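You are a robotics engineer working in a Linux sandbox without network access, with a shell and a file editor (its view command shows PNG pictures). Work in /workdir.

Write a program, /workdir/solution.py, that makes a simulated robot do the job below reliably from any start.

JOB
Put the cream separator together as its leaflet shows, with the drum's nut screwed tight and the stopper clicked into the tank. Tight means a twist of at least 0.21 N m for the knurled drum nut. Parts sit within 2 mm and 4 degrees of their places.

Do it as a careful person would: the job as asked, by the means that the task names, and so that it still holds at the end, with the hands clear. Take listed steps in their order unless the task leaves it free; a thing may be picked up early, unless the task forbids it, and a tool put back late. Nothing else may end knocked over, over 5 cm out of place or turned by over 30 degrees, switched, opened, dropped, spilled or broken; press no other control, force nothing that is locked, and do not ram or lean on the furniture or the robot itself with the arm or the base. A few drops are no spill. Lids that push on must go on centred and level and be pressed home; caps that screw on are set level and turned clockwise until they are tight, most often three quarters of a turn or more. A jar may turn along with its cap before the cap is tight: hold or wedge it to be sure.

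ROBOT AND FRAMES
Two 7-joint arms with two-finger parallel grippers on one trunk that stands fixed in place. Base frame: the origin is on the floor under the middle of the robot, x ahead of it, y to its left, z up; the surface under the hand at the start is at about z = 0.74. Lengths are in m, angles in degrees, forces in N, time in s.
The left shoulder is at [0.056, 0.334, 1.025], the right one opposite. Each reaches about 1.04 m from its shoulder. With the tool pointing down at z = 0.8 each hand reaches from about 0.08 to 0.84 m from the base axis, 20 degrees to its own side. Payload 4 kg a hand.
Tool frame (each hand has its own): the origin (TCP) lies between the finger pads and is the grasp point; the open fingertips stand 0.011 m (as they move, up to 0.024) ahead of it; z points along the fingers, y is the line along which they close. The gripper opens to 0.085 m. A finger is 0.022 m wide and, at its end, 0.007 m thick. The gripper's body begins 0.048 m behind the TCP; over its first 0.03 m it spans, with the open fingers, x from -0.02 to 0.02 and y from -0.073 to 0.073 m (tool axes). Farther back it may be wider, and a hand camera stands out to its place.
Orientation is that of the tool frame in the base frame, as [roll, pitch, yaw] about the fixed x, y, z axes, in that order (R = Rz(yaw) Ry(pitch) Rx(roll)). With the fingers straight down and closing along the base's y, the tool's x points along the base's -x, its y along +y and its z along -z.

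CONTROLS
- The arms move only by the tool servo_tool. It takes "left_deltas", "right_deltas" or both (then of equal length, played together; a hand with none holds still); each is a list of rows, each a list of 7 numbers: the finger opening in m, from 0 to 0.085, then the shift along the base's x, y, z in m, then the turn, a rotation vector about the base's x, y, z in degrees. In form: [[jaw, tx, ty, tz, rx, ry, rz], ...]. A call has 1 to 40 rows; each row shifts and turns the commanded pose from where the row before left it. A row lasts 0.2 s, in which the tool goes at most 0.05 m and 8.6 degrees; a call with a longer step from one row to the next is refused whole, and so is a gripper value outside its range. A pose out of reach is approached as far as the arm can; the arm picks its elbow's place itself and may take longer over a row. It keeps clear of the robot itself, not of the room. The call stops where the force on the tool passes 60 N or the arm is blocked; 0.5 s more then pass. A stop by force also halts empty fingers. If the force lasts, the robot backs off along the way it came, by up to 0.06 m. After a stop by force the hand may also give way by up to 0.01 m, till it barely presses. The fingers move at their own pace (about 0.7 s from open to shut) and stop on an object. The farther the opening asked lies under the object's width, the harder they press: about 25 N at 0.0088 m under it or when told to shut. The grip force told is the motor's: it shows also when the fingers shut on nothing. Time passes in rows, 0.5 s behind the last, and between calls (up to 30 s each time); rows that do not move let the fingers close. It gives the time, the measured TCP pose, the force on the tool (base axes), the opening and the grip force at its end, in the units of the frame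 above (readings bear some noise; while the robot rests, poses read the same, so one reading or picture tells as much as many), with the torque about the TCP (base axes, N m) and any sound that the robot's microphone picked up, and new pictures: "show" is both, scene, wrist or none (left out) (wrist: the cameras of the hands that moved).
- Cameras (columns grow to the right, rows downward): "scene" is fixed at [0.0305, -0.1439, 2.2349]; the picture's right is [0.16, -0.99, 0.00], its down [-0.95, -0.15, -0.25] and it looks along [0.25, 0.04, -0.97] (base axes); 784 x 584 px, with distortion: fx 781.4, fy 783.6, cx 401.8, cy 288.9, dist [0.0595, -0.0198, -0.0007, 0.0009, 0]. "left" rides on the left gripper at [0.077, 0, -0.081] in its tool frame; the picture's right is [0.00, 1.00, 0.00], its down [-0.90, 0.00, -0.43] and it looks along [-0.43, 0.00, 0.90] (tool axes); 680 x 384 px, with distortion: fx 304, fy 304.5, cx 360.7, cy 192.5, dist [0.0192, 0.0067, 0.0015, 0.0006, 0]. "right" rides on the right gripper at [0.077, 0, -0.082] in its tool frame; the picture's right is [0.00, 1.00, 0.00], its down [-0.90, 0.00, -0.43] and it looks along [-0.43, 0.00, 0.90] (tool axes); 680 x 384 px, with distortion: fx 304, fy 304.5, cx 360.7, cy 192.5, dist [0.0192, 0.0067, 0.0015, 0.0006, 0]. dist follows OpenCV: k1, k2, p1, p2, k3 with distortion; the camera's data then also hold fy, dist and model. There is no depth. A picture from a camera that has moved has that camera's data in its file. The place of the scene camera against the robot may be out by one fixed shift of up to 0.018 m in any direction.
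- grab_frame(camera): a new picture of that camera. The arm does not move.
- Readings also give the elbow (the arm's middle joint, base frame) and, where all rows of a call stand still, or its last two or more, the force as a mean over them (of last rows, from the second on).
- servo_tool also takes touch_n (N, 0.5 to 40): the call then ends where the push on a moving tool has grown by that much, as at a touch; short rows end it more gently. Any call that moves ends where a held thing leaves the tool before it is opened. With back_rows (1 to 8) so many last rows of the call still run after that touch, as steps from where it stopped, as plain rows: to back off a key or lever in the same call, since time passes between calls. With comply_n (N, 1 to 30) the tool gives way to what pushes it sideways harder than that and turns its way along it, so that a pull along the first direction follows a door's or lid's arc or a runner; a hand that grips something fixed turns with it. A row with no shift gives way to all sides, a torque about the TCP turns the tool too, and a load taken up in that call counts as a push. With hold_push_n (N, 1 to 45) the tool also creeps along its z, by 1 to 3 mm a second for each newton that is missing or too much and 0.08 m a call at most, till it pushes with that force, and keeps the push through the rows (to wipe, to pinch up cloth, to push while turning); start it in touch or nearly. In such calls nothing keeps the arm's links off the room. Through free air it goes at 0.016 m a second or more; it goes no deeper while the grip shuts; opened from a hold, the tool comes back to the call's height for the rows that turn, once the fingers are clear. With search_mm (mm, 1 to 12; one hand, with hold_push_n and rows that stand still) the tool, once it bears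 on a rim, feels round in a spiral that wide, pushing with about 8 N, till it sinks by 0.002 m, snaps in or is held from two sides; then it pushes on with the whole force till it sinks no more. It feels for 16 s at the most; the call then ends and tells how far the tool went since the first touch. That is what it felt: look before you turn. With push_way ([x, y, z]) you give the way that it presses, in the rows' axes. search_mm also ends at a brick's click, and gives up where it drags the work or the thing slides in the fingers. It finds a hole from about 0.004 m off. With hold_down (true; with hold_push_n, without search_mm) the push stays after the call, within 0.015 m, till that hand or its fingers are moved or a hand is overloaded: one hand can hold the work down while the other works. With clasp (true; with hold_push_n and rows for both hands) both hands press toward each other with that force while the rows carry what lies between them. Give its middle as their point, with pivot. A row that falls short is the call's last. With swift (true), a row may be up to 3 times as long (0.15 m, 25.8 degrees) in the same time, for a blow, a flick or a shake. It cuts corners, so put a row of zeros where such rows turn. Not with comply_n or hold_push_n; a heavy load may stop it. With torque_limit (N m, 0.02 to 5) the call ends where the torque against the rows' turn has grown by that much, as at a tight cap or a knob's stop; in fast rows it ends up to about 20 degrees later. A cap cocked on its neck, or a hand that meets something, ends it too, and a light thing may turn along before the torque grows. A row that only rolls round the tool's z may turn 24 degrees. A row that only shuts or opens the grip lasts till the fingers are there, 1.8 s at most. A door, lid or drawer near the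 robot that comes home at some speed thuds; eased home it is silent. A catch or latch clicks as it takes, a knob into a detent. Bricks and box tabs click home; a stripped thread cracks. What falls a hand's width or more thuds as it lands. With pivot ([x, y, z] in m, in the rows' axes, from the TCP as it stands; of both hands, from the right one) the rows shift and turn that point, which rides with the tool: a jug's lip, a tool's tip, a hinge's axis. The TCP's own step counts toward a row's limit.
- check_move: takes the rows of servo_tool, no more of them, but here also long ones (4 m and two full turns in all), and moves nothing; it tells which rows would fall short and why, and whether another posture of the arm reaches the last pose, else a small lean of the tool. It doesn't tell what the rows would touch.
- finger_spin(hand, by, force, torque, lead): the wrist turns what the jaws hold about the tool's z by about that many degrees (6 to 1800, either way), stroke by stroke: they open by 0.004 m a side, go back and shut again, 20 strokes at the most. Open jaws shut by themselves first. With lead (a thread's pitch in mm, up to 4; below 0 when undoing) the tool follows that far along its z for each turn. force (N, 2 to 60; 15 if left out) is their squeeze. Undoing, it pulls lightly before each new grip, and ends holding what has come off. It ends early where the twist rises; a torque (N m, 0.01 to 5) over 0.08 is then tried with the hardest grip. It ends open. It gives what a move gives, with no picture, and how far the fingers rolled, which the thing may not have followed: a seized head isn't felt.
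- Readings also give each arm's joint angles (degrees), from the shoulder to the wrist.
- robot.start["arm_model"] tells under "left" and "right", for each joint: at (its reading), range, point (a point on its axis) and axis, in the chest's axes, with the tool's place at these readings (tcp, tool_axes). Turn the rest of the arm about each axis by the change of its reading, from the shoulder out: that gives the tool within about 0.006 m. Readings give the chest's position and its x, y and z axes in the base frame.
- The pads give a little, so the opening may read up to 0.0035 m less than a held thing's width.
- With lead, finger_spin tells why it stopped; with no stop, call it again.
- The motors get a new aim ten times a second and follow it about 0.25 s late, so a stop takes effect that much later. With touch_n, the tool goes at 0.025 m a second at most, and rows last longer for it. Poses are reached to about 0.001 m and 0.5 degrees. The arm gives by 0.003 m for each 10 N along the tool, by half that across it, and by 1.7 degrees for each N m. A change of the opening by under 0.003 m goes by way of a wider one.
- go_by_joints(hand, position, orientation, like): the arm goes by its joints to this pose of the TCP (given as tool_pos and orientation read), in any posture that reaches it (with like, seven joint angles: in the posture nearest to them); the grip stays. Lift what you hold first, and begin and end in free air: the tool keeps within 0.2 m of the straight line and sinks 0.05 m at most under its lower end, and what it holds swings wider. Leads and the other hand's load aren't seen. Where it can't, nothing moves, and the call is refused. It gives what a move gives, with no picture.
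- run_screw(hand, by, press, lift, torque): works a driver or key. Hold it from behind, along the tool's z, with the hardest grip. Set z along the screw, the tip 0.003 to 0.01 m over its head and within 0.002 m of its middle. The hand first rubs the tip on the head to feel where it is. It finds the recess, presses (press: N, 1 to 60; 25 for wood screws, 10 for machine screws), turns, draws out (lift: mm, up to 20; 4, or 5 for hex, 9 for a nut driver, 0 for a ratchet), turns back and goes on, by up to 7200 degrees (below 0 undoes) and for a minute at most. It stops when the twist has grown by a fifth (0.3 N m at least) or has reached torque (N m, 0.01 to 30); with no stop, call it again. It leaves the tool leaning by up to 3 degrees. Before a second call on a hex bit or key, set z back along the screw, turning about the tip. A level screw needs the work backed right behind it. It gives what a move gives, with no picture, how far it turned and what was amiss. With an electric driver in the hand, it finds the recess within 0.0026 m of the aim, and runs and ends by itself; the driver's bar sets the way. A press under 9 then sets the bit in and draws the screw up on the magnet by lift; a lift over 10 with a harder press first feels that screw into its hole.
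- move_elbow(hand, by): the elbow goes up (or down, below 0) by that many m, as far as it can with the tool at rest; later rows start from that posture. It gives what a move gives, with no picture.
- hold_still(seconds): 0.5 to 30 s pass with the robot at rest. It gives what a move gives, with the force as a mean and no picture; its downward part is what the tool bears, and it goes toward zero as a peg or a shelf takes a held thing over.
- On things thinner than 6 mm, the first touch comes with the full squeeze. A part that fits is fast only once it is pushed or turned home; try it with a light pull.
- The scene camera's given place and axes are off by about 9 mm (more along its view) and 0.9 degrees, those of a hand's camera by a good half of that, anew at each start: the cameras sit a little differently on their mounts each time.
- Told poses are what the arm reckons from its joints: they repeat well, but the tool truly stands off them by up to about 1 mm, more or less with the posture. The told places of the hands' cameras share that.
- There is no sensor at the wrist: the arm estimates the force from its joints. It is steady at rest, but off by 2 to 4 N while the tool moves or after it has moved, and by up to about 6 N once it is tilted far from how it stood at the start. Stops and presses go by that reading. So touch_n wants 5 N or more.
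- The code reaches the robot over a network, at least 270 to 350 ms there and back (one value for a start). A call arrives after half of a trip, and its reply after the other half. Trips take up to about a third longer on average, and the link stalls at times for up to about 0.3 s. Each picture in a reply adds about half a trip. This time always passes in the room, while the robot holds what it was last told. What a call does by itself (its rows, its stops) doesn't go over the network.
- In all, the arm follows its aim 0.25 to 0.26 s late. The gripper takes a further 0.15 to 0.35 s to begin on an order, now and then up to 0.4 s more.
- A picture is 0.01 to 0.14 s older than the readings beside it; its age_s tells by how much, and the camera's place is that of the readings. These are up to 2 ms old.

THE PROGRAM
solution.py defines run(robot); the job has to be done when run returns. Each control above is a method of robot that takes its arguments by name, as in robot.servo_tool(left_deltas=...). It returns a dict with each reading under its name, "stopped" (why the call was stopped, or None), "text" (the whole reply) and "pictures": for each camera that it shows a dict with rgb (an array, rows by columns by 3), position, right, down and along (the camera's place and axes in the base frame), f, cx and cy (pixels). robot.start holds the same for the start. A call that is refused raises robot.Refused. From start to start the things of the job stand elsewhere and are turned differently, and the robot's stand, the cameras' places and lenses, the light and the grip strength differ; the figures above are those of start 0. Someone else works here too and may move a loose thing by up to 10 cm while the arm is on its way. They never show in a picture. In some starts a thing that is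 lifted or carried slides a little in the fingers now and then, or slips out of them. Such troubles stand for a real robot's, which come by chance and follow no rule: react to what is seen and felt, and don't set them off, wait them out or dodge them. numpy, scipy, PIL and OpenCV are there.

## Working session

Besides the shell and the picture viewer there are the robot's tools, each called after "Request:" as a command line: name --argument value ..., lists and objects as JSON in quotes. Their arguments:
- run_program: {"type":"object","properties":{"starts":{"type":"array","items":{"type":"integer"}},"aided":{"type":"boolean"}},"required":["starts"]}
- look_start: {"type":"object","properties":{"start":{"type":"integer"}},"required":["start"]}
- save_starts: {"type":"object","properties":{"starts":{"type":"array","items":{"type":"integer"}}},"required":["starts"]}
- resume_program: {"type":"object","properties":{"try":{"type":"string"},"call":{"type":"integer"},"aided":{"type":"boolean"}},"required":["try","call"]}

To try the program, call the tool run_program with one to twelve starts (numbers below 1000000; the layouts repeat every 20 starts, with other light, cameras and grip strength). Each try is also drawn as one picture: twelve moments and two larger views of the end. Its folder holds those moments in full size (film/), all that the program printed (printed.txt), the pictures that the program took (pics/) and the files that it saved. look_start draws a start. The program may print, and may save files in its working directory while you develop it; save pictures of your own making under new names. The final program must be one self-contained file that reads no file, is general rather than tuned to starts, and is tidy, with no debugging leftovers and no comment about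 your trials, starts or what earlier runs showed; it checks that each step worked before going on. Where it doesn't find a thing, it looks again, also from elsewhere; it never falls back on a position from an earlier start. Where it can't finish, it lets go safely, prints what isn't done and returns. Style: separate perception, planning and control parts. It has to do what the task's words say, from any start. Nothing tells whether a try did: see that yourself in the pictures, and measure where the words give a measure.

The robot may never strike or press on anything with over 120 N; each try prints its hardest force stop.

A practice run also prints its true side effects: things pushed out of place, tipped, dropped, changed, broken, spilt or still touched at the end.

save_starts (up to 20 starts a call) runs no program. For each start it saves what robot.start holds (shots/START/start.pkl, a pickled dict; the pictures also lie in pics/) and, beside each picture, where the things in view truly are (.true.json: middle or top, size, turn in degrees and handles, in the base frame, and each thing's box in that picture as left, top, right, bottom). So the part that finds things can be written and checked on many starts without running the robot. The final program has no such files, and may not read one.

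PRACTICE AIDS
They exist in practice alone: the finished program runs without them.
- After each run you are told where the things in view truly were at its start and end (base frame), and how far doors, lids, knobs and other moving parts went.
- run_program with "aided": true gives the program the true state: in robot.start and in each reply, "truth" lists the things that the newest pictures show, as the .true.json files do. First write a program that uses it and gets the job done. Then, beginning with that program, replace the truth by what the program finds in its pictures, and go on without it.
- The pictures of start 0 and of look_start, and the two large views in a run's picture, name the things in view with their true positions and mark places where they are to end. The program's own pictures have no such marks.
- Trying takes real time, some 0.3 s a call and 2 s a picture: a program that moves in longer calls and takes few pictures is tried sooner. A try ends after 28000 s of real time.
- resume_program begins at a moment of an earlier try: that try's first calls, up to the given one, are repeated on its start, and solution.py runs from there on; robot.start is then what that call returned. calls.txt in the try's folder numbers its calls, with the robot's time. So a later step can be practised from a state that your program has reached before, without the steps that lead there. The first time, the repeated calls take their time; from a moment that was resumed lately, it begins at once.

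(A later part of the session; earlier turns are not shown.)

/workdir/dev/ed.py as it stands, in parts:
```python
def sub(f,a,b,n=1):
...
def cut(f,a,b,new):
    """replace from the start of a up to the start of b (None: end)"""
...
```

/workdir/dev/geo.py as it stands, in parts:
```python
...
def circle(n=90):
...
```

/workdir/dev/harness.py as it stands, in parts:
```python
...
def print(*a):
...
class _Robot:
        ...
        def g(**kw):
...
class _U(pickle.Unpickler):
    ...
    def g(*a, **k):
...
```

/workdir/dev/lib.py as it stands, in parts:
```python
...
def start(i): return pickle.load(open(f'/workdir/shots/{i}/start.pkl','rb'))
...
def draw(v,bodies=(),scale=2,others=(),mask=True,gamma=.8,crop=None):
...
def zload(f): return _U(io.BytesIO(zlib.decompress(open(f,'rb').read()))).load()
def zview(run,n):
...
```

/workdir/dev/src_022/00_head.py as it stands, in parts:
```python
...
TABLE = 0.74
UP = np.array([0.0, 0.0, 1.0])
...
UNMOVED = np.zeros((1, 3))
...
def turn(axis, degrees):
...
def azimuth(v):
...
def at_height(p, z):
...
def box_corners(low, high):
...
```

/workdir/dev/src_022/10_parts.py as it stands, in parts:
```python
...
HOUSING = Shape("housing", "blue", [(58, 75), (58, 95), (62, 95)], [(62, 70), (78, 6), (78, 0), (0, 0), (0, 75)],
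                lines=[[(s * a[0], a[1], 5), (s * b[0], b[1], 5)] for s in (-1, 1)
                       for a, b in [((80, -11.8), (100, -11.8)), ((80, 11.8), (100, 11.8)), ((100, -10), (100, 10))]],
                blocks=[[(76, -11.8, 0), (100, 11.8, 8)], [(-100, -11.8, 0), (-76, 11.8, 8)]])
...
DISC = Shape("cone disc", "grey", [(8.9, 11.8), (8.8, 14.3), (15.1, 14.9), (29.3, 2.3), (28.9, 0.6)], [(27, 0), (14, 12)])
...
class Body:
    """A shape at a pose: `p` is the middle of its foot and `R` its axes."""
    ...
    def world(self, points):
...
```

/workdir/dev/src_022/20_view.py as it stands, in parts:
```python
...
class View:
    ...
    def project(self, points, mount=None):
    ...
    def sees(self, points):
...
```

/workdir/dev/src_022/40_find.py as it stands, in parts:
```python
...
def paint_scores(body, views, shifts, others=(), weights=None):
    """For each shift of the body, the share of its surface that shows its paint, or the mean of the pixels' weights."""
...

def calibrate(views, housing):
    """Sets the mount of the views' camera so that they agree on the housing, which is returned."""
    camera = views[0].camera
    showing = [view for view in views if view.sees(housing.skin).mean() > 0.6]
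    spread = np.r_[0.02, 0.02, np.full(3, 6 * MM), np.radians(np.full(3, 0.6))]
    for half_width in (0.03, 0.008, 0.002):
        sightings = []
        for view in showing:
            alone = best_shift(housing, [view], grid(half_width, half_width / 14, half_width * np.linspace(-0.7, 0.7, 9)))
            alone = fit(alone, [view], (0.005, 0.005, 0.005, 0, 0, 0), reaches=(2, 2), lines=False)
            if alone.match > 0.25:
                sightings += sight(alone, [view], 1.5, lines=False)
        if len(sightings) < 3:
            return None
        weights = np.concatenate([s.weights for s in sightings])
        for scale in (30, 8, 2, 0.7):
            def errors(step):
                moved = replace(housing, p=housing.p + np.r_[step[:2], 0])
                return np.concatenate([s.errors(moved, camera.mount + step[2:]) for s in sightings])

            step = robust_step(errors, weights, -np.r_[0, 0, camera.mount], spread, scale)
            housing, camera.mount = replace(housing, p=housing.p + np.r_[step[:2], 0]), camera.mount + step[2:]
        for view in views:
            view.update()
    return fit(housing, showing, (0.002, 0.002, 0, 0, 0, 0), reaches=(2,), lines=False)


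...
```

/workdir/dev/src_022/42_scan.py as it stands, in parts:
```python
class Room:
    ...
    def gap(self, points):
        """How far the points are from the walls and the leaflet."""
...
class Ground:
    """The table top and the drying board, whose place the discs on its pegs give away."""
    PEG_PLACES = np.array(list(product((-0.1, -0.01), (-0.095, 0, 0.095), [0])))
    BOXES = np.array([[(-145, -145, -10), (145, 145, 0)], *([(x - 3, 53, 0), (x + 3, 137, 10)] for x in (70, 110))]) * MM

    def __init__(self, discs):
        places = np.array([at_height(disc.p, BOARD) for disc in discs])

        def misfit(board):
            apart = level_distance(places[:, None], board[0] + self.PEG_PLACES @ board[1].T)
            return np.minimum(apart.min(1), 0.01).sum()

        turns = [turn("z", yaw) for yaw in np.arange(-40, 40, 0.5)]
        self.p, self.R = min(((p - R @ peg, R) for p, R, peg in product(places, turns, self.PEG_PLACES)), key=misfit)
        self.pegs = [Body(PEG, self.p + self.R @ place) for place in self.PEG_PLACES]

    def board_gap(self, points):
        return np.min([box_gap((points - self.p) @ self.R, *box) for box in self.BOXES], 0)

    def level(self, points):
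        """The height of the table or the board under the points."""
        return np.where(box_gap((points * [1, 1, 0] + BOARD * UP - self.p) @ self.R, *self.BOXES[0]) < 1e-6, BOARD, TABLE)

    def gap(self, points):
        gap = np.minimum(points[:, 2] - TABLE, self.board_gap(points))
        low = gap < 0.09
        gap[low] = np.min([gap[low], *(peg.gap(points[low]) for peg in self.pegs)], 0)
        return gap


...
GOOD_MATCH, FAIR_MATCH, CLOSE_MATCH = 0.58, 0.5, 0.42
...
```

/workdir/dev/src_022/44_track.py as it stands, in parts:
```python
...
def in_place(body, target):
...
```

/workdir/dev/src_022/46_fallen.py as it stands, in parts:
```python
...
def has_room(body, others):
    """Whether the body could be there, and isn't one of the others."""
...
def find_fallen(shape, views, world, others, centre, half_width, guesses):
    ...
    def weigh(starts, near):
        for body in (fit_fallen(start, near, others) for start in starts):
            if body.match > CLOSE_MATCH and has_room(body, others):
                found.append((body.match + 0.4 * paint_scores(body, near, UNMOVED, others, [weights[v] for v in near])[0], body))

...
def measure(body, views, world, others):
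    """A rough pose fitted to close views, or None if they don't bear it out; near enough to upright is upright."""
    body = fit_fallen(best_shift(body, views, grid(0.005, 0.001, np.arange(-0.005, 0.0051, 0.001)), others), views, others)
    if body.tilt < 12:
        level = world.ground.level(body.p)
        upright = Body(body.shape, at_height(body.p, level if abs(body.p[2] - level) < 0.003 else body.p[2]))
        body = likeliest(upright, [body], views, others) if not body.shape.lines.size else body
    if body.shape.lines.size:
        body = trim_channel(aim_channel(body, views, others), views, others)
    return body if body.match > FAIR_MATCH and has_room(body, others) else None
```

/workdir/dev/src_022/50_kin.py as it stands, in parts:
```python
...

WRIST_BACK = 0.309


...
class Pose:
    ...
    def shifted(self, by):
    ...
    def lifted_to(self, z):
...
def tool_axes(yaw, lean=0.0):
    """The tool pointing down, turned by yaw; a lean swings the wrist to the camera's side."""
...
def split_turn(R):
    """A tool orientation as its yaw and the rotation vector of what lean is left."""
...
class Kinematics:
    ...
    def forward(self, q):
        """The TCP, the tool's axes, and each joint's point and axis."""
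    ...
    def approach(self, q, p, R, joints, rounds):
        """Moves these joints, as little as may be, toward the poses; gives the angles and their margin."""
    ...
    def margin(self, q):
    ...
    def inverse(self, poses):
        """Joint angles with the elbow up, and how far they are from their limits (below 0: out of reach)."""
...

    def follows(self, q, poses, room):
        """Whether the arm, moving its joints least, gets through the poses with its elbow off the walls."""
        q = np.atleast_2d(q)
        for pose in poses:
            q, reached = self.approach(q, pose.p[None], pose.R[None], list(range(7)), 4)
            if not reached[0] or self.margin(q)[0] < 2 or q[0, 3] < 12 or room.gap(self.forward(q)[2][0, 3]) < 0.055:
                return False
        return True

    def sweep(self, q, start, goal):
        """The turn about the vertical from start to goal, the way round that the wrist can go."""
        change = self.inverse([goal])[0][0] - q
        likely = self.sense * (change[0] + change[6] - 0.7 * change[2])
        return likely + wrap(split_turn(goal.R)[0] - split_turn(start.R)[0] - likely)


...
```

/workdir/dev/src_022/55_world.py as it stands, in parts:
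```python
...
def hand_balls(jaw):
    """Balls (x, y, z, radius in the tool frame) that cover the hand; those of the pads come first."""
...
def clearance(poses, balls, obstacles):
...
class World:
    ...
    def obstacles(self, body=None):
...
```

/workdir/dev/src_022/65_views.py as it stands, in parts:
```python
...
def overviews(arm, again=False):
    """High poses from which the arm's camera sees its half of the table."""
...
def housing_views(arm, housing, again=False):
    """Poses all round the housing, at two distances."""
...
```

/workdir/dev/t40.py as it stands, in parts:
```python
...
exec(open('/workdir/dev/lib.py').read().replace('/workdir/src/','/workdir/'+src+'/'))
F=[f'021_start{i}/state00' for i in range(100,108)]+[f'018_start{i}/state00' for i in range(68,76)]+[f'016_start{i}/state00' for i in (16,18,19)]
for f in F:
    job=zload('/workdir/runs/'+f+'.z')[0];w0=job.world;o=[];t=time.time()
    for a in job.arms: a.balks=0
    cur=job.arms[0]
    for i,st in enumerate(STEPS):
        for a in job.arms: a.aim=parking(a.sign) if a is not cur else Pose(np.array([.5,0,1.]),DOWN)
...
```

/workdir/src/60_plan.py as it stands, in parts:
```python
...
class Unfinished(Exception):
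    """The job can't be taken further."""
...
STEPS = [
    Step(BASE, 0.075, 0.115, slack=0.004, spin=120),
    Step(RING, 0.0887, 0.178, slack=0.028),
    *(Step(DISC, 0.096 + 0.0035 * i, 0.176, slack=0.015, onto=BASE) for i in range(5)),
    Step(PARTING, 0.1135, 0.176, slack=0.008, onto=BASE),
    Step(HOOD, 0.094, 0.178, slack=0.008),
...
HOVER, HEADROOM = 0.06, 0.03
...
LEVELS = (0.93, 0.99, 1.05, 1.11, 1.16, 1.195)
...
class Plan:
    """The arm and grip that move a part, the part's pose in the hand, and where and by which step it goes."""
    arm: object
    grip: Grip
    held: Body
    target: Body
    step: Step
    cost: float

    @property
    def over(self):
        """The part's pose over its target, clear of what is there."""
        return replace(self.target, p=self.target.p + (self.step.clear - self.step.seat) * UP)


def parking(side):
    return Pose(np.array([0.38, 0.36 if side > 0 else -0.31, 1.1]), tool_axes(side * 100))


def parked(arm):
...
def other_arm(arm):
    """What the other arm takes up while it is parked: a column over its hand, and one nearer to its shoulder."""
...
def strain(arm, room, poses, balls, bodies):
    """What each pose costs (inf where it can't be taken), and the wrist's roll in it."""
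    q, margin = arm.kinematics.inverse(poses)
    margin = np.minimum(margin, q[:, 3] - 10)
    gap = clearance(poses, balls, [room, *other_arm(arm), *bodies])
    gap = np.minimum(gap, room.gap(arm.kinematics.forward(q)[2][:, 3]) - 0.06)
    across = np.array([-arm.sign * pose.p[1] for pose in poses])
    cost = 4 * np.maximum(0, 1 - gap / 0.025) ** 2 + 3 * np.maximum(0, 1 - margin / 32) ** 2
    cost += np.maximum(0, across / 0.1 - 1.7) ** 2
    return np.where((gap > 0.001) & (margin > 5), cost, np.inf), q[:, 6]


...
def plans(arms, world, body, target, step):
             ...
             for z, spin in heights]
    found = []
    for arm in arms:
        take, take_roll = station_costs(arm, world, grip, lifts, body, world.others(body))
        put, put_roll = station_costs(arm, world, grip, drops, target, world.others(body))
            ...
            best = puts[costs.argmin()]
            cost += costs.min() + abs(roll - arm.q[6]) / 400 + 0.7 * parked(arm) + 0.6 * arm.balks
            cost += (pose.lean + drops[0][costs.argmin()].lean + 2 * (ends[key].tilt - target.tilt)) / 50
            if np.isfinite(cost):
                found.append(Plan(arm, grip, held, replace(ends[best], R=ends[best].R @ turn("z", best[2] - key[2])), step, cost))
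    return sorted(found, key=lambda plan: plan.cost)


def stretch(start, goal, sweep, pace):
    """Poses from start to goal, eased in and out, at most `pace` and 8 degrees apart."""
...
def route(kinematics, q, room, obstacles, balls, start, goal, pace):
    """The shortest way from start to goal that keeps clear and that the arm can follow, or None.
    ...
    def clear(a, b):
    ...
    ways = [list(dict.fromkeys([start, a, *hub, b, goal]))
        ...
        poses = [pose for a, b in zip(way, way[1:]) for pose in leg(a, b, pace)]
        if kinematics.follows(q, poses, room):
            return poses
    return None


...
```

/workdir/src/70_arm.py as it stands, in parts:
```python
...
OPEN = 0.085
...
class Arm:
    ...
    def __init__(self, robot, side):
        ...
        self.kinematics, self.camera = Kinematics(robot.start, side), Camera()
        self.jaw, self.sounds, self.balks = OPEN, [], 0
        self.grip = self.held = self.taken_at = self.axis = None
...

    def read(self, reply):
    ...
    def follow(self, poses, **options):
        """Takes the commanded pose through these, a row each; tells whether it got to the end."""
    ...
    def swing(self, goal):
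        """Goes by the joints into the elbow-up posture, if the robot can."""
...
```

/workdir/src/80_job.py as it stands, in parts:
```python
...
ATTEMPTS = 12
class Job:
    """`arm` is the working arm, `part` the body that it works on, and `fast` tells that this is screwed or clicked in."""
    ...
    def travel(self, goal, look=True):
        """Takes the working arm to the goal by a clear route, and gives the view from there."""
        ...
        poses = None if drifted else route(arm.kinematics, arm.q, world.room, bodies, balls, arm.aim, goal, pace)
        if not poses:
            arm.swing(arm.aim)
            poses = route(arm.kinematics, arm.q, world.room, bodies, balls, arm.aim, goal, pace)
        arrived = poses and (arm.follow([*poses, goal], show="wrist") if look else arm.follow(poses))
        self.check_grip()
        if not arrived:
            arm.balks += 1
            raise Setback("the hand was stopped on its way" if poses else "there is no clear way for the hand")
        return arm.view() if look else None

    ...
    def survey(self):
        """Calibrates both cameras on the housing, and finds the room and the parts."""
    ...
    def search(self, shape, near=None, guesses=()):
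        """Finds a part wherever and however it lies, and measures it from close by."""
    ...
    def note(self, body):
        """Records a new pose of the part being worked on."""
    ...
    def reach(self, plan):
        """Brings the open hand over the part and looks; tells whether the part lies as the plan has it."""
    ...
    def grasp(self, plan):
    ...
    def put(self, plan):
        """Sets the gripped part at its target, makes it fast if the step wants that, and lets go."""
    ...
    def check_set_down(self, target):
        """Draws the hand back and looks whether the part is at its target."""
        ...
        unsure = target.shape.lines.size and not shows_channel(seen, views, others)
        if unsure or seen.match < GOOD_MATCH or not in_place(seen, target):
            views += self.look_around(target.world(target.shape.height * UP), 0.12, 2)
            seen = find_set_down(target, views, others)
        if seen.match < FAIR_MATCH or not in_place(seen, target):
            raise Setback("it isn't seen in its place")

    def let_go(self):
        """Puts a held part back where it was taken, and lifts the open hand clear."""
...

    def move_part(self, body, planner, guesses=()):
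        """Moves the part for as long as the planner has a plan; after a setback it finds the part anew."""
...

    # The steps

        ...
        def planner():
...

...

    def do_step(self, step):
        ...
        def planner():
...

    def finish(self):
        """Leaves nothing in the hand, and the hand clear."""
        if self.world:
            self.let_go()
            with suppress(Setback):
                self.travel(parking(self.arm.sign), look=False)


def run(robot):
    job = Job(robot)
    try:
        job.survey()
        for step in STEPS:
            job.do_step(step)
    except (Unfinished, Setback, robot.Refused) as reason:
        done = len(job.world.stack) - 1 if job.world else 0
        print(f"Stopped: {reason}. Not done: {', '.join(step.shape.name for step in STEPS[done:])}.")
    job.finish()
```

```bash
cd /workdir; export OMP_NUM_THREADS=1 OPENBLAS_NUM_THREADS=1; awk '$1>=143 && $1<=147' runs/023_start116/log.txt | grep -v "choose\|find_f\|measure" | cut -c1-330; grep -l "hardest press" runs/*/log.txt; cat > /tmp/t.py <<'E'
exec(open('/workdir/dev/lib.py').read())
job=zload('/workdir/runs/023_start110/state02.z')[0];w=job.world;g=w.ground
print(g.p*1000,azimuth(g.R[:,0]))
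b=Body(DISC,np.array([.397,.0887,.74]));print('disc-board',g.board_gap(b.p[None]+.005*UP)*1000)
pose=Pose(np.array([.397,.0887,.7595]),tool_axes(-60))
class B: gap=staticmethod(g.board_gap)
for j in (.075,.056): print(clearance([pose],hand_balls(j)[:12],[B])*1000)
E
python /tmp/t.py
```

```text
143   427 set_aside cone disc right cost9.4 lean-72 yaw152>255 to[ 480.  -360.   764.7] tt60 cpu78
145   439     servo_tool right {} [ 379.3 -308.7 1101.2] w75.6 stopped in row 1 (right hand): the arm was blocked (upper arm on something outside); the commanded pose is now the right upper arm leant on something, up to 62 N hardest press of base, trunk or arm so far: 61 N stops so far: 1
145   439 PRINT cone disc: the hand was stopped on its way; trying again
146   440     servo_tool right {} [ 379.3 -308.5 1101.2] w75.6  hardest press of base, trunk or arm so far: 61 N stops so far: 1
146   440 jaw 75 w75.6 [ 379.3 -308.5 1101.2] f [-0.9  0.9 -0.6]
147   442     servo_tool right {} [ 379.2 -308.2 1161.3] w75.6  hardest press of base, trunk or arm so far: 61 N stops so far: 1
runs/023_start116/log.txt
runs/023_start119/log.txt
[409.5 272.7 749.5] -6.5
disc-board [39.3]
[4.7]
[10.2]
```

```bash
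cd /workdir; export OMP_NUM_THREADS=1 OPENBLAS_NUM_THREADS=1; grep -m2 -B3 "hardest press" runs/023_start119/log.txt | cut -c1-300; sed -n 140,146p runs/023_start116/calls.txt; awk '$1>=134 && $1<=144' runs/023_start116/log.txt | grep -v "choose\|find_f\|measure\|set_aside" | cut -c1-130; cat > /tmp/t.py <<'E'
exec(open('/workdir/dev/lib.py').read())
for r in ('116','119'):
    job=zload(f'/workdir/runs/023_start{r}/state{"03" if r=="116" else "15"}.z')[0];w=job.world;a=job.arms[1]
    print(r,'wall',w.room.right,w.room.back,a.q,a.kinematics.forward(a.q)[2][0,[1,3,5]]*1000)
v=zview('023_start110',40);d=v.d
job=zload('/workdir/runs/023_start110/state02.z')[0];g=job.world.ground
im=draw(v,[d['part']],scale=2)[::-1,::-1].copy()
c=g.p+box_corners((-.145,-.145,0),(.145,.145,0))[[0,2,6,4]]@g.R.T
for a,b in zip(c,np.roll(c,1,0)):
    P=a+np.linspace(0,1,60)[:,None]*(b-a)
    for p in v.project(P[v.sees(P)])*2: cv2.circle(im,tuple(p.astype(int).tolist()),1,(255,0,0),-1)
cv2.imwrite('/workdir/v/m.png',cv2.resize(im,None,fx=.7,fy=.7)[:,:,::-1])
E
python /tmp/t.py
```

```text
446  1501 find_set_down v200 stopper [484.7 -38.5 947.9] tilt0.3 yaw-15.1 m0.74 err[-0.6 -0.5 -1.4] ttilt0 d[ 0.9  1.2 -0.1] ok
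446  1501 PRINT FAILED stopper the stopper couldn't be put in its place
447  1502 jaw 45 w45.3 [ 469.6  -33.9 1118.2] f [-0.6  2.3 -2.6]
449  1508     servo_tool right {} [ 414.8 -201.8 1128.8] w45.3 stopped in row 11 (right hand): the arm was blocked (upper arm on something outside); the commanded pose is no the right upper arm leant on something, up to 61 N hardest press of base, trunk or arm so far: 55 N stops so far: 1
140 405.5 s servo_tool
141 420.1 s servo_tool
142 423.6 s servo_tool
143 427.1 s servo_tool
144 434.9 s servo_tool
145 439.1 s servo_tool
146 440.3 s servo_tool
134   388 jaw 48 w48.8 [534.    6.5 960.2] f [1.5 1.3 0. ]
134   388 LOST w48.8 [534.    6.5 960.2] chest axes: [[1.0, 0.0, 0.0], [0.0, 1.0, 0.0], [0.0, 0.0, 1.0]]
134   388 PRINT cone disc: it sits badly in the fingers; trying again
135   392 LOST w48.4 [369.8 376.3 837.8] chest axes: [[1.0, 0.0, 0.0], [0.0, 1.0, 0.0], [0.0, 0.0, 1.0]]
136   394 jaw 75 w75.6 [369.9 376.  837.9] f [-0.4  0.7 -0.9]
116 wall -0.485 0.97 [ 55.4  33.8  20.5  90.2   0.6  41.6 139.6] [[  64.5 -333.1 1024.6]
 [ 198.7 -139.  1372.9]
 [ 423.9    4.5 1207. ]]
119 wall -0.535 0.925 [ 59.   17.   10.9  84.8  11.7  57.4 -38. ] [[  64.8 -332.7 1024.8]
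 [ 128.9 -226.3 1426.8]
 [ 330.3    6.7 1363.8]]
```

View /workdir/v/m.png

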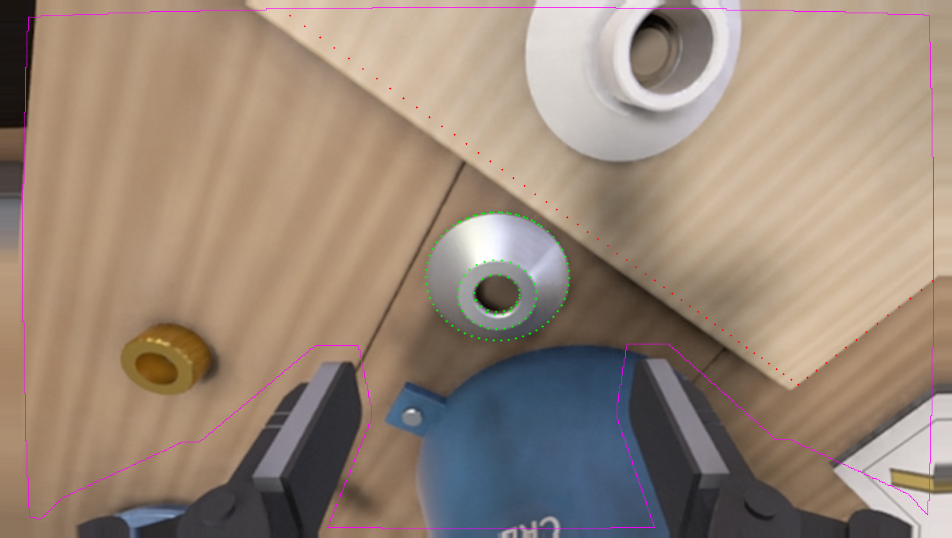

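```bash
cd /workdir; export OMP_NUM_THREADS=1 OPENBLAS_NUM_THREADS=1; cat > /tmp/t.py <<'E'
exec(open('/workdir/dev/lib.py').read())
def sim(k,q,P):
    o=[]
    for pose in P:
        q=k.approach(np.atleast_2d(q),pose.p[None],pose.R[None],list(range(7)),4)[0];o.append(q[0])
    return np.array(o)
job=zload('/workdir/runs/023_start119/state15.z')[0];w=job.world;a=job.arms[1];k=a.kinematics
v=zview('023_start119',200);pose=Pose(v.tool_p,v.tool_R).shifted(-HOVER*UP);print(pose.p,pose.lean,split_turn(pose.R)[0])
k.swivel=19;q=k.inverse([pose])[0][0];k.swivel=20;print(q)
top=pose.shifted(2*HOVER*UP);q=sim(k,q,stretch(pose,top,0,.02))[-1];print(q)
P=route(k,q,w.room,w.obstacles()+other_arm(a),hand_balls(.045),top,parking(-1),.045)
Q=sim(k,q,P)
for p,q in zip(P,Q): print(p.p*1000,q,k.forward(q)[2][0,3]*1000)
print('116');job=zload('/workdir/runs/023_start116/state03.z')[0];w=job.world;a=job.arms[1];k=a.kinematics
P=route(k,a.q,w.room,w.obstacles()+other_arm(a),hand_balls(.075),a.aim,parking(-1),.045)
Q=sim(k,a.q,P)
for p,q in list(zip(P,Q))[::2]+[(P[-1],Q[-1])]: print(p.p*1000,q,k.forward(q)[2][0,3]*1000)
for f in sorted(glob.glob('/workdir/runs/023_start116/state0[3-9].z')):
    a=zload(f)[0].arms[1];print(f[-9:],a.q,a.reply['right_elbow'],a.pose.p*1000)
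E
python /tmp/t.py
```

```text
[ 0.5 -0.   1.1] 55.3000604261261 164.7476100860189
[  79.9   20.4   19.   106.5   59.8   57.9 -113.6]
[ 79.7  13.   18.   92.2  53.7  70.7 -94.6]
[ 466.5  -43.8 1175.7] [ 78.7   9.6  17.6  95.3  52.9  67.5 -91.5] [  79.9 -260.7 1439.4]
[ 460.1  -63.5 1170.1] [ 76.1   3.2  17.4 100.3  49.8  61.4 -83. ] [  71.9 -306.4 1444.8]
[ 453.7  -83.2 1164.5] [ 73.5  -2.2  18.8 103.8  44.2  56.  -71.1] [  61.7 -345.2 1445.3]
[ 447.3 -102.9 1158.9] [ 71.8  -6.6  22.1 105.7  36.4  52.3 -56. ] [  51.4 -375.6 1443. ]
[ 440.9 -122.6 1153.3] [ 71.8  -9.9  27.5 106.4  27.6  51.1 -39.3] [  44.3 -398.1 1439.8]
[ 434.5 -142.4 1147.7] [ 73.4 -12.3  34.4 106.1  19.5  52.6 -23. ] [  41.9 -414.3 1436.7]
[ 428.1 -162.1 1142.1] [ 76.1 -13.8  41.8 104.9  13.3  56.2  -8.3] [  44.  -425.  1434.5]
[ 421.6 -181.8 1136.4] [ 79.3 -14.5  49.3 103.1   9.   60.9   4.7] [  49.2 -430.3 1433.4]
[ 415.2 -201.5 1130.8] [ 82.9 -14.6  56.7 101.2   6.2  66.1  16.2] [  56.  -430.8 1433.4]
[ 408.8 -221.3 1125.2] [ 86.8 -14.2  63.9  99.3   4.9  71.1  26.6] [  63.8 -427.9 1434.1]
[ 402.4 -241.  1119.6] [ 91.  -13.7  70.7  97.7   4.9  75.7  35.8] [  71.7 -423.9 1435. ]
[ 396.  -260.7 1114. ] [ 95.5 -13.7  76.5  96.6   6.5  79.6  43.7] [  79.4 -422.2 1435.1]
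[ 389.6 -280.4 1108.4] [ 99.1 -14.3  80.1  96.2   9.6  82.6  50. ] [  86.4 -425.1 1434. ]
[ 383.2 -300.1 1102.8] [101.1 -15.4  81.1  96.6  13.6  84.9  55.3] [  91.2 -431.2 1432.2]
[ 380. -310. 1100.] [101.3 -15.9  80.7  97.1  15.7  85.7  57.7] [  92.3 -434.8 1431.2]
116
[521.2  -5.8 929.4] [ 55.1  30.9  20.8  92.5   1.1  42.  140.4] [ 189.4 -154.5 1384.5]
[491.4 -69.9 983. ] [ 54.3  19.4  22.4  99.8   3.8  45.2 143.3] [ 147.7 -217.9 1420.6]
[ 461.7 -133.9 1036.6] [ 53.2   8.1  24.1 103.6   6.9  51.4 146.4] [ 101.7 -284.1 1440.8]
[ 451.4 -156.1 1051.9] [ 53.2   5.3  24.9 103.4   8.4  55.4 143.3] [  89.8 -300.1 1443.3]
[ 440.  -180.7 1059.6] [ 53.8   5.5  26.7 100.9   9.4  62.8 129.6] [  90.6 -298.5 1443.1]
[ 428.6 -205.3 1067.3] [ 53.    5.7  29.   98.6   8.4  69.3 118.3] [  92.  -297.7 1442.9]
[ 417.2 -229.9 1075. ] [ 51.5   5.5  31.7  96.9   6.4  74.6 108.4] [  92.2 -299.7 1443.1]
[ 405.7 -254.6 1082.7] [49.3  4.7 34.7 95.9  4.1 78.7 99. ] [  89.8 -305.3 1443.6]
[ 394.3 -279.2 1090.4] [47.   3.2 37.7 95.7  1.9 81.5 89.6] [  83.5 -314.7 1444.5]
[ 382.9 -303.8 1098.1] [44.6  0.8 40.6 96.3  0.2 83.2 79.8] [  72.1 -327.8 1445.2]
[ 380. -310. 1100.] [44.   0.1 41.2 96.5 -0.  83.5 77.3] [  68.3 -331.7 1445.3]
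state03.z [ 55.4  33.8  20.5  90.2   0.6  41.6 139.6] [0.199, -0.1391, 1.373] [528.8  10.  916. ]
state04.z [ 69.9  43.6  31.   74.6 -24.3  63.2 -21.6] [0.166, -0.058, 1.3269] [407.7 145.9 898.4]
state05.z [  55.3   48.    43.1   66.3  -31.3   77.6 -120.4] [0.246, -0.0749, 1.3032] [535.    9.7 918.8]
state06.z [24.9  0.2 22.3 96.3 -0.6 83.3 77.4] [0.0659, -0.3341, 1.446] [ 378.7 -310.5 1100.9]
state07.z [24.9  0.2 22.3 96.3 -0.6 83.3 77.4] [0.0659, -0.3341, 1.446] [ 378.7 -310.5 1100.9]
state08.z [42.1 41.5 13.6 63.8 -9.2 75.5 75.3] [0.271, -0.1461, 1.339] [533.9   9.9 950.6]
state09.z [27.7  0.5 25.  96.2 -0.2 83.5 77.4] [0.0682, -0.332, 1.446] [ 379.1 -310.9 1100.1]
```

```bash
cd /workdir; export OMP_NUM_THREADS=1 OPENBLAS_NUM_THREADS=1; cat > dev/t45.py <<'E'
exec(open('/workdir/dev/lib.py').read())
def sim(k,q,P):
    o=[]
    for pose in P:
        q=k.approach(np.atleast_2d(q),pose.p[None],pose.R[None],list(range(7)),4)[0];o.append(q[0])
    return np.array(o)
walls=[]
for f in sorted(glob.glob('/workdir/runs/02[13]*/state0[0].z')+glob.glob('/workdir/runs/02[23]*/state10.z')):
    j=zload(f)[0];walls.append((int(re.search(r'start(\d+)',f)[1])%20,round(j.world.room.right,3),*(j.world.stack[0].p[:2].round(2))))
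print(sorted(set((a,float(b)) for a,b,c,d in walls)))
a=j.arms[1];k=a.kinematics
for px,py in ((.38,-.31),(.46,-.3)):
  park=Pose(np.array([px,py,1.1]),tool_axes(-100))
  for hx,hy in ((.484,.01),(.484,-.09),(.634,.01),(.634,-.09)):
    H=Body(HOUSING,np.array([hx,hy,TABLE]));o=[]
    for again in (0,1):
        q=k.inverse([park])[0][0];cur=park
        for goal in overviews(a)+housing_views(a,H)+(overviews(a,True)+housing_views(a,H,True) if again else [])+[park]:
            Q=sim(k,q,stretch(cur,goal,k.sweep(q,cur,goal),.045));q,cur=Q[-1],goal;o.append(int(k.forward(Q)[2][:,3,1].min()*1000))
        o.append('q%s'%q[:3].round())
    print(px,hx,hy,*o)
E
python dev/t45.py; ls runs/023_start119/film runs/023_start119/pics | head -20; python - <<'E'
import cv2,glob,numpy as np
a=cv2.imread(sorted(glob.glob('/workdir/runs/023_start119/film/*'))[11]);b=cv2.imread(glob.glob('/workdir/shots/19/**/*scene.png',recursive=True)[0])
h=420;cv2.imwrite('/workdir/v/m.png',np.hstack([cv2.resize(x,(int(x.shape[1]*h/x.shape[0]),h)) for x in (a,b)]))
E
```

```text
[(0, -0.53), (1, -0.485), (2, -0.58), (3, -0.48), (4, -0.53), (5, -0.48), (6, -0.48), (7, -0.53), (8, -0.53), (9, -0.485), (9, -0.48), (10, -0.48), (11, -0.48), (12, -0.485), (13, -0.48), (14, -0.485), (15, -0.48), (16, -0.485), (17, -0.585), (18, -0.53), (19, -0.535)]
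0.38 0.484 0.01 -337 -329 -262 -255 -242 -177 -169 -331 q[48. -0. 46.] -337 -329 -262 -255 -242 -177 -169 -298 -285 -233 -277 -275 -237 -231 -151 -143 -331 q[52. -0. 50.]
0.38 0.484 -0.09 -337 -329 -262 -291 -286 -244 -237 -331 q[45.  0. 42.] -337 -329 -262 -291 -286 -244 -237 -300 -288 -239 -283 -281 -284 -279 -220 -211 -331 q[49. -0. 46.]
0.38 0.634 0.01 -337 -329 -262 -251 -192 -126 -110 -331 q[43.  0. 40.] -337 -329 -262 -251 -192 -126 -110 -300 -287 -238 -282 -280 -224 -193 -127 -111 -331 q[38.  0. 36.]
0.38 0.634 -0.09 -337 -329 -262 -253 -233 -163 -138 -331 q[45.  0. 42.] -337 -329 -262 -253 -233 -163 -138 -298 -285 -233 -276 -275 -232 -227 -157 -131 -331 q[44.  0. 41.]
0.46 0.484 0.01 -336 -330 -274 -266 -250 -192 -185 -289 q[29. 13. 32.] -336 -330 -274 -266 -250 -192 -185 -302 -290 -245 -287 -286 -246 -241 -173 -165 -286 q[30. 13. 34.]
0.46 0.484 -0.09 -336 -330 -274 -296 -292 -257 -250 -295 q[26. 12. 28.] -336 -330 -274 -296 -292 -257 -250 -304 -293 -252 -292 -291 -290 -286 -243 -235 -292 q[27. 12. 30.]
0.46 0.634 0.01 -336 -330 -274 -262 -203 -137 -122 -292 q[27. 12. 30.] -336 -330 -274 -262 -203 -137 -122 -303 -292 -249 -290 -289 -244 -205 -140 -125 -299 q[23. 12. 24.]
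0.46 0.634 -0.09 -336 -330 -274 -264 -244 -176 -153 -289 q[29. 13. 32.] -336 -330 -274 -264 -244 -176 -153 -302 -289 -244 -286 -285 -245 -239 -171 -147 -292 q[27. 12. 30.]
runs/023_start119/film:
00_0s.png
01_41s.png
02_116s.png
03_172s.png
04_240s.png
05_335s.png
06_471s.png
07_653s.png
08_943s.png
09_1105s.png
10_1299s.png
11_1509s.png

runs/023_start119/pics:
000_left.json
000_left.png
000_right.json
000_right.png
000_scene.json
```

View /workdir/v/m.png

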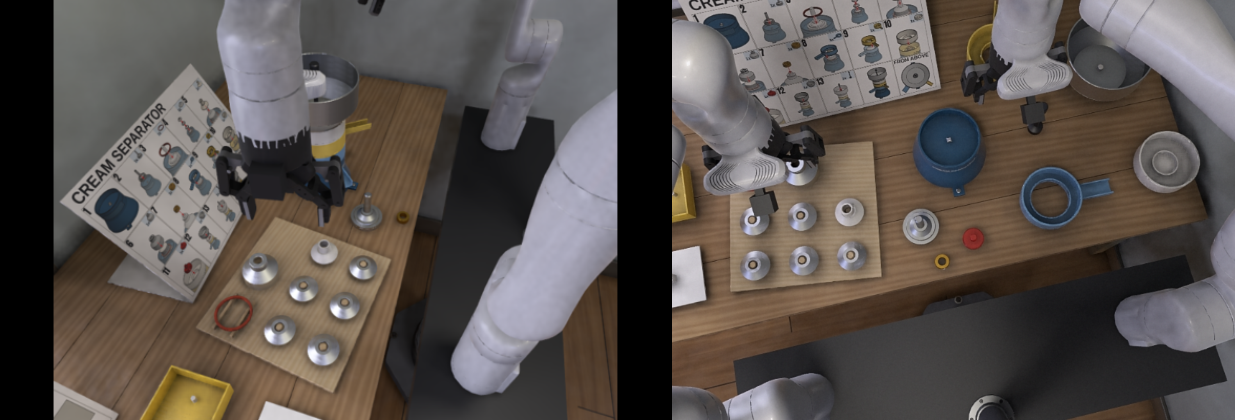

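```bash
cd /workdir; export OMP_NUM_THREADS=1 OPENBLAS_NUM_THREADS=1; cat > /tmp/e2.py <<'E'
exec(open('/workdir/dev/ed.py').read())
K,W,P,A,J,F,S,T='src/50_kin.py src/55_world.py src/60_plan.py src/70_arm.py src/80_job.py src/46_fallen.py src/42_scan.py src/44_track.py'.split()
sub(K,'WRIST_BACK = 0.309\n','WRIST_BACK, ELBOW_RADIUS = 0.309, 0.115\n')
cut(K,'    def follows(','    def sweep(','''    def posture_after(self, q, poses, room):
        """Where the joints, moving least, end up by way of the poses; None if they can't or the elbow meets a wall."""
        q = np.atleast_2d(q)
        for pose in poses:
            q, reached = self.approach(q, pose.p[None], pose.R[None], list(range(7)), 4)
            if not reached[0] or self.margin(q)[0] < 2 or q[0, 3] < 12 or self.elbow_gap(q, room)[0] < 0:
                return None
        return q[0]

    def elbow_gap(self, q, room):
        return room.gap(self.forward(q)[2][:, 3]) - ELBOW_RADIUS

''')
sub(P,'    gap = np.minimum(gap, room.gap(arm.kinematics.forward(q)[2][:, 3]) - 0.06)\n','    gap = np.minimum(gap, arm.kinematics.elbow_gap(q, room))\n')
sub(P,'        if kinematics.follows(q, poses, room):\n            return poses\n    return None\n','''        if kinematics.posture_after(q, poses, room) is not None:
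            return poses
    return None


def rise_to_swing(kinematics, q, room, obstacles, balls, start):
    """The way up, if need be, to where the hand keeps clear while it strays as the joints swing the elbow up."""
    least = min(0.02, clearance([start], balls, obstacles)[0] - 0.002)

    def space(rise):
        bent, (upright, margin) = kinematics.posture_after(q, rise, room), kinematics.inverse([start, *rise][-1:])
        if bent is None or margin[0] < 2 or clearance([start, *rise], balls, obstacles).min() < least:
            return -np.inf
        places, axes = kinematics.forward(bent + np.linspace(0, 1, 12)[:, None] * (upright - bent))[:2]
        return min(0.025, clearance(list(map(Pose, places, axes)), balls, obstacles).min())

    return max([[], *(stretch(start, start.lifted_to(z), 0.0, 0.025) for z in LEVELS if z > start.p[2] + 0.02)], key=space)
''')
sub(P,'np.array([0.38, 0.36 if side > 0 else -0.31, 1.1])','np.array([0.44, 0.36 if side > 0 else -0.32, 1.1])')
sub(P,' + 0.7 * parked(arm) + 0.6 * arm.balks\n',''' + 0.7 * parked(arm)
            cost += sum(0.3 + 0.9 * (abs(closing @ pose.R[:, 1]) > 0.8) for closing in arm.failed_closings)
''')
sub(P,'''                found.append(Plan(arm, grip, held, replace(ends[best], R=ends[best].R @ turn("z", best[2] - key[2])), step, cost))
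''','''                end = replace(ends[best], R=ends[best].R @ turn("z", best[2] - key[2]))
                found.append(Plan(arm, grip, pose.R[:, 1], held, end, step, cost))
''')
sub(P,'''    """The arm and grip that move a part, the part's pose in the hand, and where and by which step it goes."""
    arm: object
    grip: Grip
''','''    """The arm, grip and closing line that take a part, its pose in the hand, and where and by which step it goes."""
    arm: object
    grip: Grip
    closing: np.ndarray
''')
sub(A,'self.jaw, self.sounds, self.balks = OPEN, [], 0','self.jaw, self.sounds, self.failed_closings = OPEN, [], []')
sub(J,'''        if not poses:
            arm.swing(arm.aim)
''','''        if not poses:
            if rise := rise_to_swing(arm.kinematics, arm.q, world.room, bodies, balls, arm.aim):
                arm.follow(rise)
            arm.swing(arm.aim)
''')
sub(J,'            arm.balks += 1\n','')
cut(J,'    def move_part(','    # The steps','''    def carry_out(self, plan):
        """Makes one move; tells whether the part's pose is known afterwards."""
        if plan.step in STEPS:
            plan.target.p = at_height(plan.arm.axis, plan.target.p[2])
        if self.reach(plan):
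            self.grasp(plan)
            self.put(plan)
            if plan.target.tilt > 1:
                return False
            self.check_set_down(plan.target)
        return True

    def move_part(self, body, planner, guesses=()):
        """Moves the part for as long as the planner has a plan; after a setback it finds the part anew."""
        self.part, self.fast, known = body, False, True
        for attempts_left in range(ATTEMPTS, -1, -1):
            plan = None
            try:
                if not known:
                    self.let_go()
                    self.note(self.search(body.shape, body.middle, guesses))
                if not (plan := planner()):
                    for arm in self.arms:
                        arm.failed_closings.clear()
                    return
                if attempts_left:
                    known = self.carry_out(plan)
            except Setback as setback:
                print(f"{body.shape.name}: {setback}; trying again")
                known = False
                if plan:
                    plan.arm.failed_closings.append(plan.closing)
        raise Unfinished(f"the {body.shape.name} couldn't be put in its place")

''')
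sub(J,'''        if seen.match < FAIR_MATCH or not in_place(seen, target):
''','''        if seen.match < FAIR_MATCH or not in_place(seen, target) or not shows_paint(seen, views, others):
''')
sub(J,'''        if unsure or seen.match < GOOD_MATCH or not in_place(seen, target):
''','''        if unsure or seen.match < GOOD_MATCH or not in_place(seen, target) or not shows_paint(seen, views, others):
''')
sub('src/40_find.py','def calibrate(','''def shows_paint(body, views, others):
    """Whether the body's paint is seen at its pose; edges alone may be another part's."""
    return paint_scores(body, views, UNMOVED, others)[0] > 0.25


def calibrate(''')
sub(F,'if body.match > CLOSE_MATCH and has_room(body, others):','if body.match > CLOSE_MATCH and has_room(body, others) and shows_paint(body, near, others):')
sub(F,'return body if body.match > FAIR_MATCH and has_room(body, others) else None','return body if body.match > FAIR_MATCH and has_room(body, others) and shows_paint(body, views, others) else None')
sub(S,'[(-145, -145, -10), (145, 145, 0)]','[(-147, -152, -10), (147, 152, 0)]')
cut(J,'    def finish(',None,'''    def finish(self):
        """Leaves nothing in the hand, and the hand clear."""
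        if self.world:
            self.let_go()
            with suppress(Setback):
                self.travel(parking(self.arm.sign), look=False)


def run(robot):
    job = Job(robot)
    try:
        job.survey()
        for step in STEPS:
            job.do_step(step)
    except (Unfinished, Setback, robot.Refused) as reason:
        done = len(job.world.stack) - 1 if job.world else 0
        print(f"Stopped: {reason}. Not done: {', '.join(step.shape.name for step in STEPS[done:])}.")
    with suppress(robot.Refused):
        job.finish()
''')
sub('dev/t40.py','a.balks=0','a.failed_closings=[]')
sub('dev/t40.py',"+[f'016_start{i}/state00' for i in (16,18,19)]","+[f'023_start{i}/state00' for i in (116,118)]+[f'023_start{i}/state10' for i in (117,119)]\nF=F[int(sys.argv[2])::2]")
sub('dev/t40.py',"for i,st in enumerate(STEPS):","for i,st in list(enumerate(STEPS))[len(w0.stack)-1:]:")
E
python /tmp/e2.py; (timeout 500 python dev/t40.py src 0 > v/a.txt 2>&1 &  timeout 500 python dev/t40.py src 1 > v/b.txt 2>&1; wait); cat v/a.txt v/b.txt | sort
```

```text
018_start68 [634. -40.] R0.8(-4) R0.8(-25) R1.0(-14) R0.1(-41) R1.1(-18) R0.3(-38) R0.8(-33) 26s
018_start69 [635.  10.] L0.8(11) L1.0(-13) X R1.1(-30) R0.6(2) R0.6(-34) R1.2(-43) 34s
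018_start70 [484.  11.] L0.8(-1) L1.0(-13) L1.1(-6) R1.4(-40) R0.4(-10) R0.0(-33) R1.0(-4) 24s
018_start71 [534.  10.] L1.4(-5) L0.9(-11) L0.3(-11) R1.0(-39) R0.1(-4) R0.1(-32) R0.7(-20) 24s
018_start72 [484.  11.] R0.8(7) R1.1(-12) R0.5(-16) R0.3(-41) R0.0(10) R0.0(-19) R0.7(-40) 26s
018_start73 [584.  10.] L0.3(8) L0.7(-19) L1.8(-2) R0.9(-36) R0.4(1) R0.2(-35) R0.9(-3) 27s
018_start74 [484.  10.] L0.4(8) L0.5(-17) L0.5(-14) R1.8(-41) R0.0(-1) R0.0(-16) R0.7(-41) 40s
018_start75 [534.  10.] L2.3(-7) L0.2(-10) R1.6(-21) R0.7(-34) R0.8(8) R0.1(-38) R0.7(-32) 29s
021_start100 [484. -39.] L0.3(3) L1.1(-17) L0.5(-16) R0.8(-46) R0.3(-5) R0.0(-36) R0.6(-15) 24s
021_start101 [634.  10.] L0.6(7) L1.1(-8) X R1.1(-26) R0.7(-12) R0.6(-32) R1.0(-33) 31s
021_start102 [533. -89.] L0.4(-2) R1.8(-29) R0.1(-32) R0.0(-48) R0.6(-12) R0.0(-43) R4.1(-13) 22s
021_start103 [634.  10.] L0.6(-5) R1.5(-18) R0.6(-20) R0.4(-35) R0.6(1) R0.7(-15) R1.1(-35) 69s
021_start104 [483. -40.] L0.3(1) L0.6(-16) R1.4(-13) R1.7(-39) R1.0(-8) R0.0(-38) R1.1(-17) 24s
021_start105 [583.  10.] L0.3(1) L1.1(-15) L0.7(-18) R1.0(-34) R0.6(-16) R0.2(-34) R0.9(-5) 25s
021_start106 [534.  11.] L0.5(5) L1.0(-8) R1.6(-6) R0.4(-39) X R0.0(-36) R0.7(-25) 25s
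021_start107 [585. -40.] R1.1(-9) R0.8(-17) R1.0(-17) R0.1(-39) R0.2(-0) R0.1(-37) R0.7(-26) 27s
023_start116 [534.  10.] L0.3(-11) L1.0(-14) R0.9(-6) R0.8(-40) R0.1(-23) R0.1(-31) R0.7(-33) 32s
023_start117 [482. -90.] L1.6(-17) R1.1(-27) R1.0(-50) R0.0(-16) R0.0(-34) R0.3(-46) 25s
023_start118 [484. -39.] L0.4(3) L1.0(-16) L0.6(-16) R1.3(-43) L0.7(-9) R0.8(-38) R0.7(-18) 28s
023_start119 [484. -40.] L1.1(-16) R1.4(-17) R0.4(-46) R0.3(-5) R0.0(-36) R0.5(-23) 24s
```

```bash
cd /workdir; export OMP_NUM_THREADS=1 OPENBLAS_NUM_THREADS=1
cat > dev/final.sh <<'E'
#!/bin/bash
cd /workdir; python - <<'P'
import glob
open('solution.py','w').write('\n\n\n'.join(open(f).read().strip('\n') for f in sorted(glob.glob('src/*.py')))+'\n')
P
python -m py_compile solution.py && wc -l solution.py
E
chmod +x dev/final.sh; dev/final.sh; python -m pyflakes solution.py 2>&1 | head; awk 'length>120{print FILENAME":"FNR":"length}' src/*.py | wc -l; awk 'length>124{print FILENAME":"FNR": "$0}' src/*.py | cut -c5-; python - <<'E'
import ast,re
s=open('/workdir/solution.py').read();t=ast.parse(s)
names=set()
for n in ast.walk(t):
    if isinstance(n,(ast.FunctionDef,ast.ClassDef)): names.add(n.name)
    if isinstance(n,ast.alias): names.add(n.asname or n.name)
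    if isinstance(n,ast.Name) and isinstance(n.ctx,ast.Store) and n.id.isupper(): names.add(n.id)
    if isinstance(n,ast.Attribute) and isinstance(n.ctx,ast.Store): names.add(n.attr)
print([n for n in names if len(re.findall(r'\b'+n+r'\b',s))<2])
for f in ast.walk(t):
    if isinstance(f,ast.FunctionDef):
        L={n.id for n in ast.walk(f) if isinstance(n,ast.Name) and isinstance(n.ctx,ast.Load)}
        u=[n.id for n in ast.walk(f) if isinstance(n,ast.Name) and isinstance(n.ctx,ast.Store) and n.id not in L and n.id!='_']+[a.arg for a in f.args.args if a.arg not in L and a.arg!='self']
        if u: print(f.name,u)
E
```

```text
1973 solution.py
python3.13: No module named pyflakes
34
10_parts.py:100:         turned = (self.shape.section[:, None, :1] + 2 * MM) * heading(np.arange(0, 360, 15)) + self.shape.section[:, None, 1:] * UP
10_parts.py:101:         return [self.world(points) for points in (turned.reshape(-1, 3), *(box_corners(*block) for block in self.shape.blocks))]
40_find.py:65:     turned = [fit(replace(housing, R=turn("z", yaw)), views, (0, 0, 0, 0, 0, 4), reaches=(4, 2)) for yaw in range(-60, 61, 5)]
40_find.py:76:             shifts = np.unique(np.round((blue[:, None] + grid(0.0025, 0.0025, (-0.008, 0, 0.008))) / 0.0025).reshape(-1, 3), axis=0)
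42_scan.py:43:         scores = np.array([self.bare(feet[:, None] + outside @ R.T).mean(1) - self.bare(feet[:, None] + inside @ R.T).mean(1)
44_track.py:32:     rivals = [best_shift(Body(expected.shape, pads + R @ (expected.p - pads), R @ expected.R), [view], slides) for R in swings]
46_fallen.py:76:     points = grid(half_width, 0.006, np.arange(0.006, world.top[2] + shape.span - TABLE + 0.03, 0.008)) + at_height(centre, TABLE)
46_fallen.py:84:                 found.append((body.match + 0.4 * paint_scores(body, near, UNMOVED, others, [weights[v] for v in near])[0], body))
46_fallen.py:89:         rough = sorted(poses_about(shape, middle, near, [weights[view] for view in near], others), key=lambda body: -body.match)
55_world.py:30:     pads = [(x, s * (half + 0.004), tip - z, 0.006) for x in (-0.005, 0.005) for s in (-1, 1) for z in (0.006, 0.017, 0.028)]
60_plan.py:321:     space = np.min([room.gap(spots + 0.02 * UP), level_distance(spots, world.stack[0].p) - 0.12, world.ground.board_gap(spots),
65_views.py:13:         places = [(0.36, 0.15, 60, 0), (0.58, 0.14, 15, 15), (0.56, 0.28, 60, 10), (0.42, 0.28, 140, 0), (0.42, 0.2, 230, 0)]
['run']
```

```bash
cd /workdir; awk 'length>120 && length<=124{print FILENAME":"FNR": "$0}' src/*.py | cut -c5-
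```

```text
10_parts.py:20:         self.span = np.linalg.norm([(self.radius, 0, 0), *self.blocks.reshape(-1, 3)] - self.height / 2 * UP, axis=1).max()
10_parts.py:29:         picks, ways = np.searchsorted(area, (np.arange(count) + 0.5) / count * area[-1]), heading(137.5 * np.arange(count))
10_parts.py:46: DISC = Shape("cone disc", "grey", [(8.9, 11.8), (8.8, 14.3), (15.1, 14.9), (29.3, 2.3), (28.9, 0.6)], [(27, 0), (14, 12)])
10_parts.py:47: PARTING = Shape("parting disc", "grey", [(8.6, 32.8), (11.8, 32.9), (11.9, 15.1), (14.9, 14.8), (29.3, 2.3), (28.9, 0.7)],
10_parts.py:59: TANK = Shape("milk tank", "grey", [(5.6, 22), (5.6, 11), (57.8, 11), (86.8, 45.5), (86.8, 100), (90.2, 100), (90.2, 44)],
40_find.py:43:             alone = best_shift(housing, [view], grid(half_width, half_width / 14, half_width * np.linspace(-0.7, 0.7, 9)))
42_scan.py:69:     BOXES = np.array([[(-147, -152, -10), (147, 152, 0)], *([(x - 3, 53, 0), (x + 3, 137, 10)] for x in (70, 110))]) * MM
42_scan.py:87:         return np.where(box_gap((points * [1, 1, 0] + BOARD * UP - self.p) @ self.R, *self.BOXES[0]) < 1e-6, BOARD, TABLE)
42_scan.py:151:     """Turns a spout onto the close-lying edges of its channel, if one turn matches better than the rest by that lead."""
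46_fallen.py:98:     body = fit_fallen(best_shift(body, views, grid(0.005, 0.001, np.arange(-0.005, 0.0051, 0.001)), others), views, others)
50_kin.py:72:             step = np.linalg.solve(J @ J.transpose(0, 2, 1) + 1e-4 * np.eye(len(joints)), J @ error[:, :, None])[:, :, 0]
55_world.py:33:     wrist = [(0, -0.015, -0.1, 0.04), (0, 0.015, -0.1, 0.04), *((0, 0, -z, 0.05) for z in (0.14, 0.18, 0.22, 0.26, 0.31))]
60_plan.py:67:     It may be let go `slack` above the seat; `yaw` counts from the housing's, and `spin` is a clockwise turn at the seat.
60_plan.py:115:     tips = pose.p + box_corners((-0.011, -half, finger_tip(grip.width)), (0.011, half, finger_tip(grip.width))) @ pose.R.T
60_plan.py:179:     """The cost of each column of tool poses; the pads may come close to what is under or against the part at its place."""
60_plan.py:219:             costs = np.where([other[:alike] == key[:alike] for other in puts], put + np.abs(put_roll - roll) / 200, np.inf)
60_plan.py:281:     return max([[], *(stretch(start, start.lifted_to(z), 0.0, 0.025) for z in LEVELS if z > start.p[2] + 0.02)], key=space)
60_plan.py:316:     """Plans that put the body on free table in one of these orientations, each with the world and body as they then are."""
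70_arm.py:77:             if np.hypot(*error[:2]) < 0.0004 and abs(error[2]) < 0.001 and Rotation.from_matrix(twist).magnitude() < 0.01:
80_job.py:13:     """`arm` is the working arm, `part` the body that it works on, and `fast` tells that this is screwed or clicked in."""
80_job.py:109:         """Sets of views with the squares that they cover: about that place, if there is one, then of the whole table."""
80_job.py:233:             over = over_the_post(over, view, bearer, [arm.load, *(body for body in self.world.stack if body is not bearer)])
```

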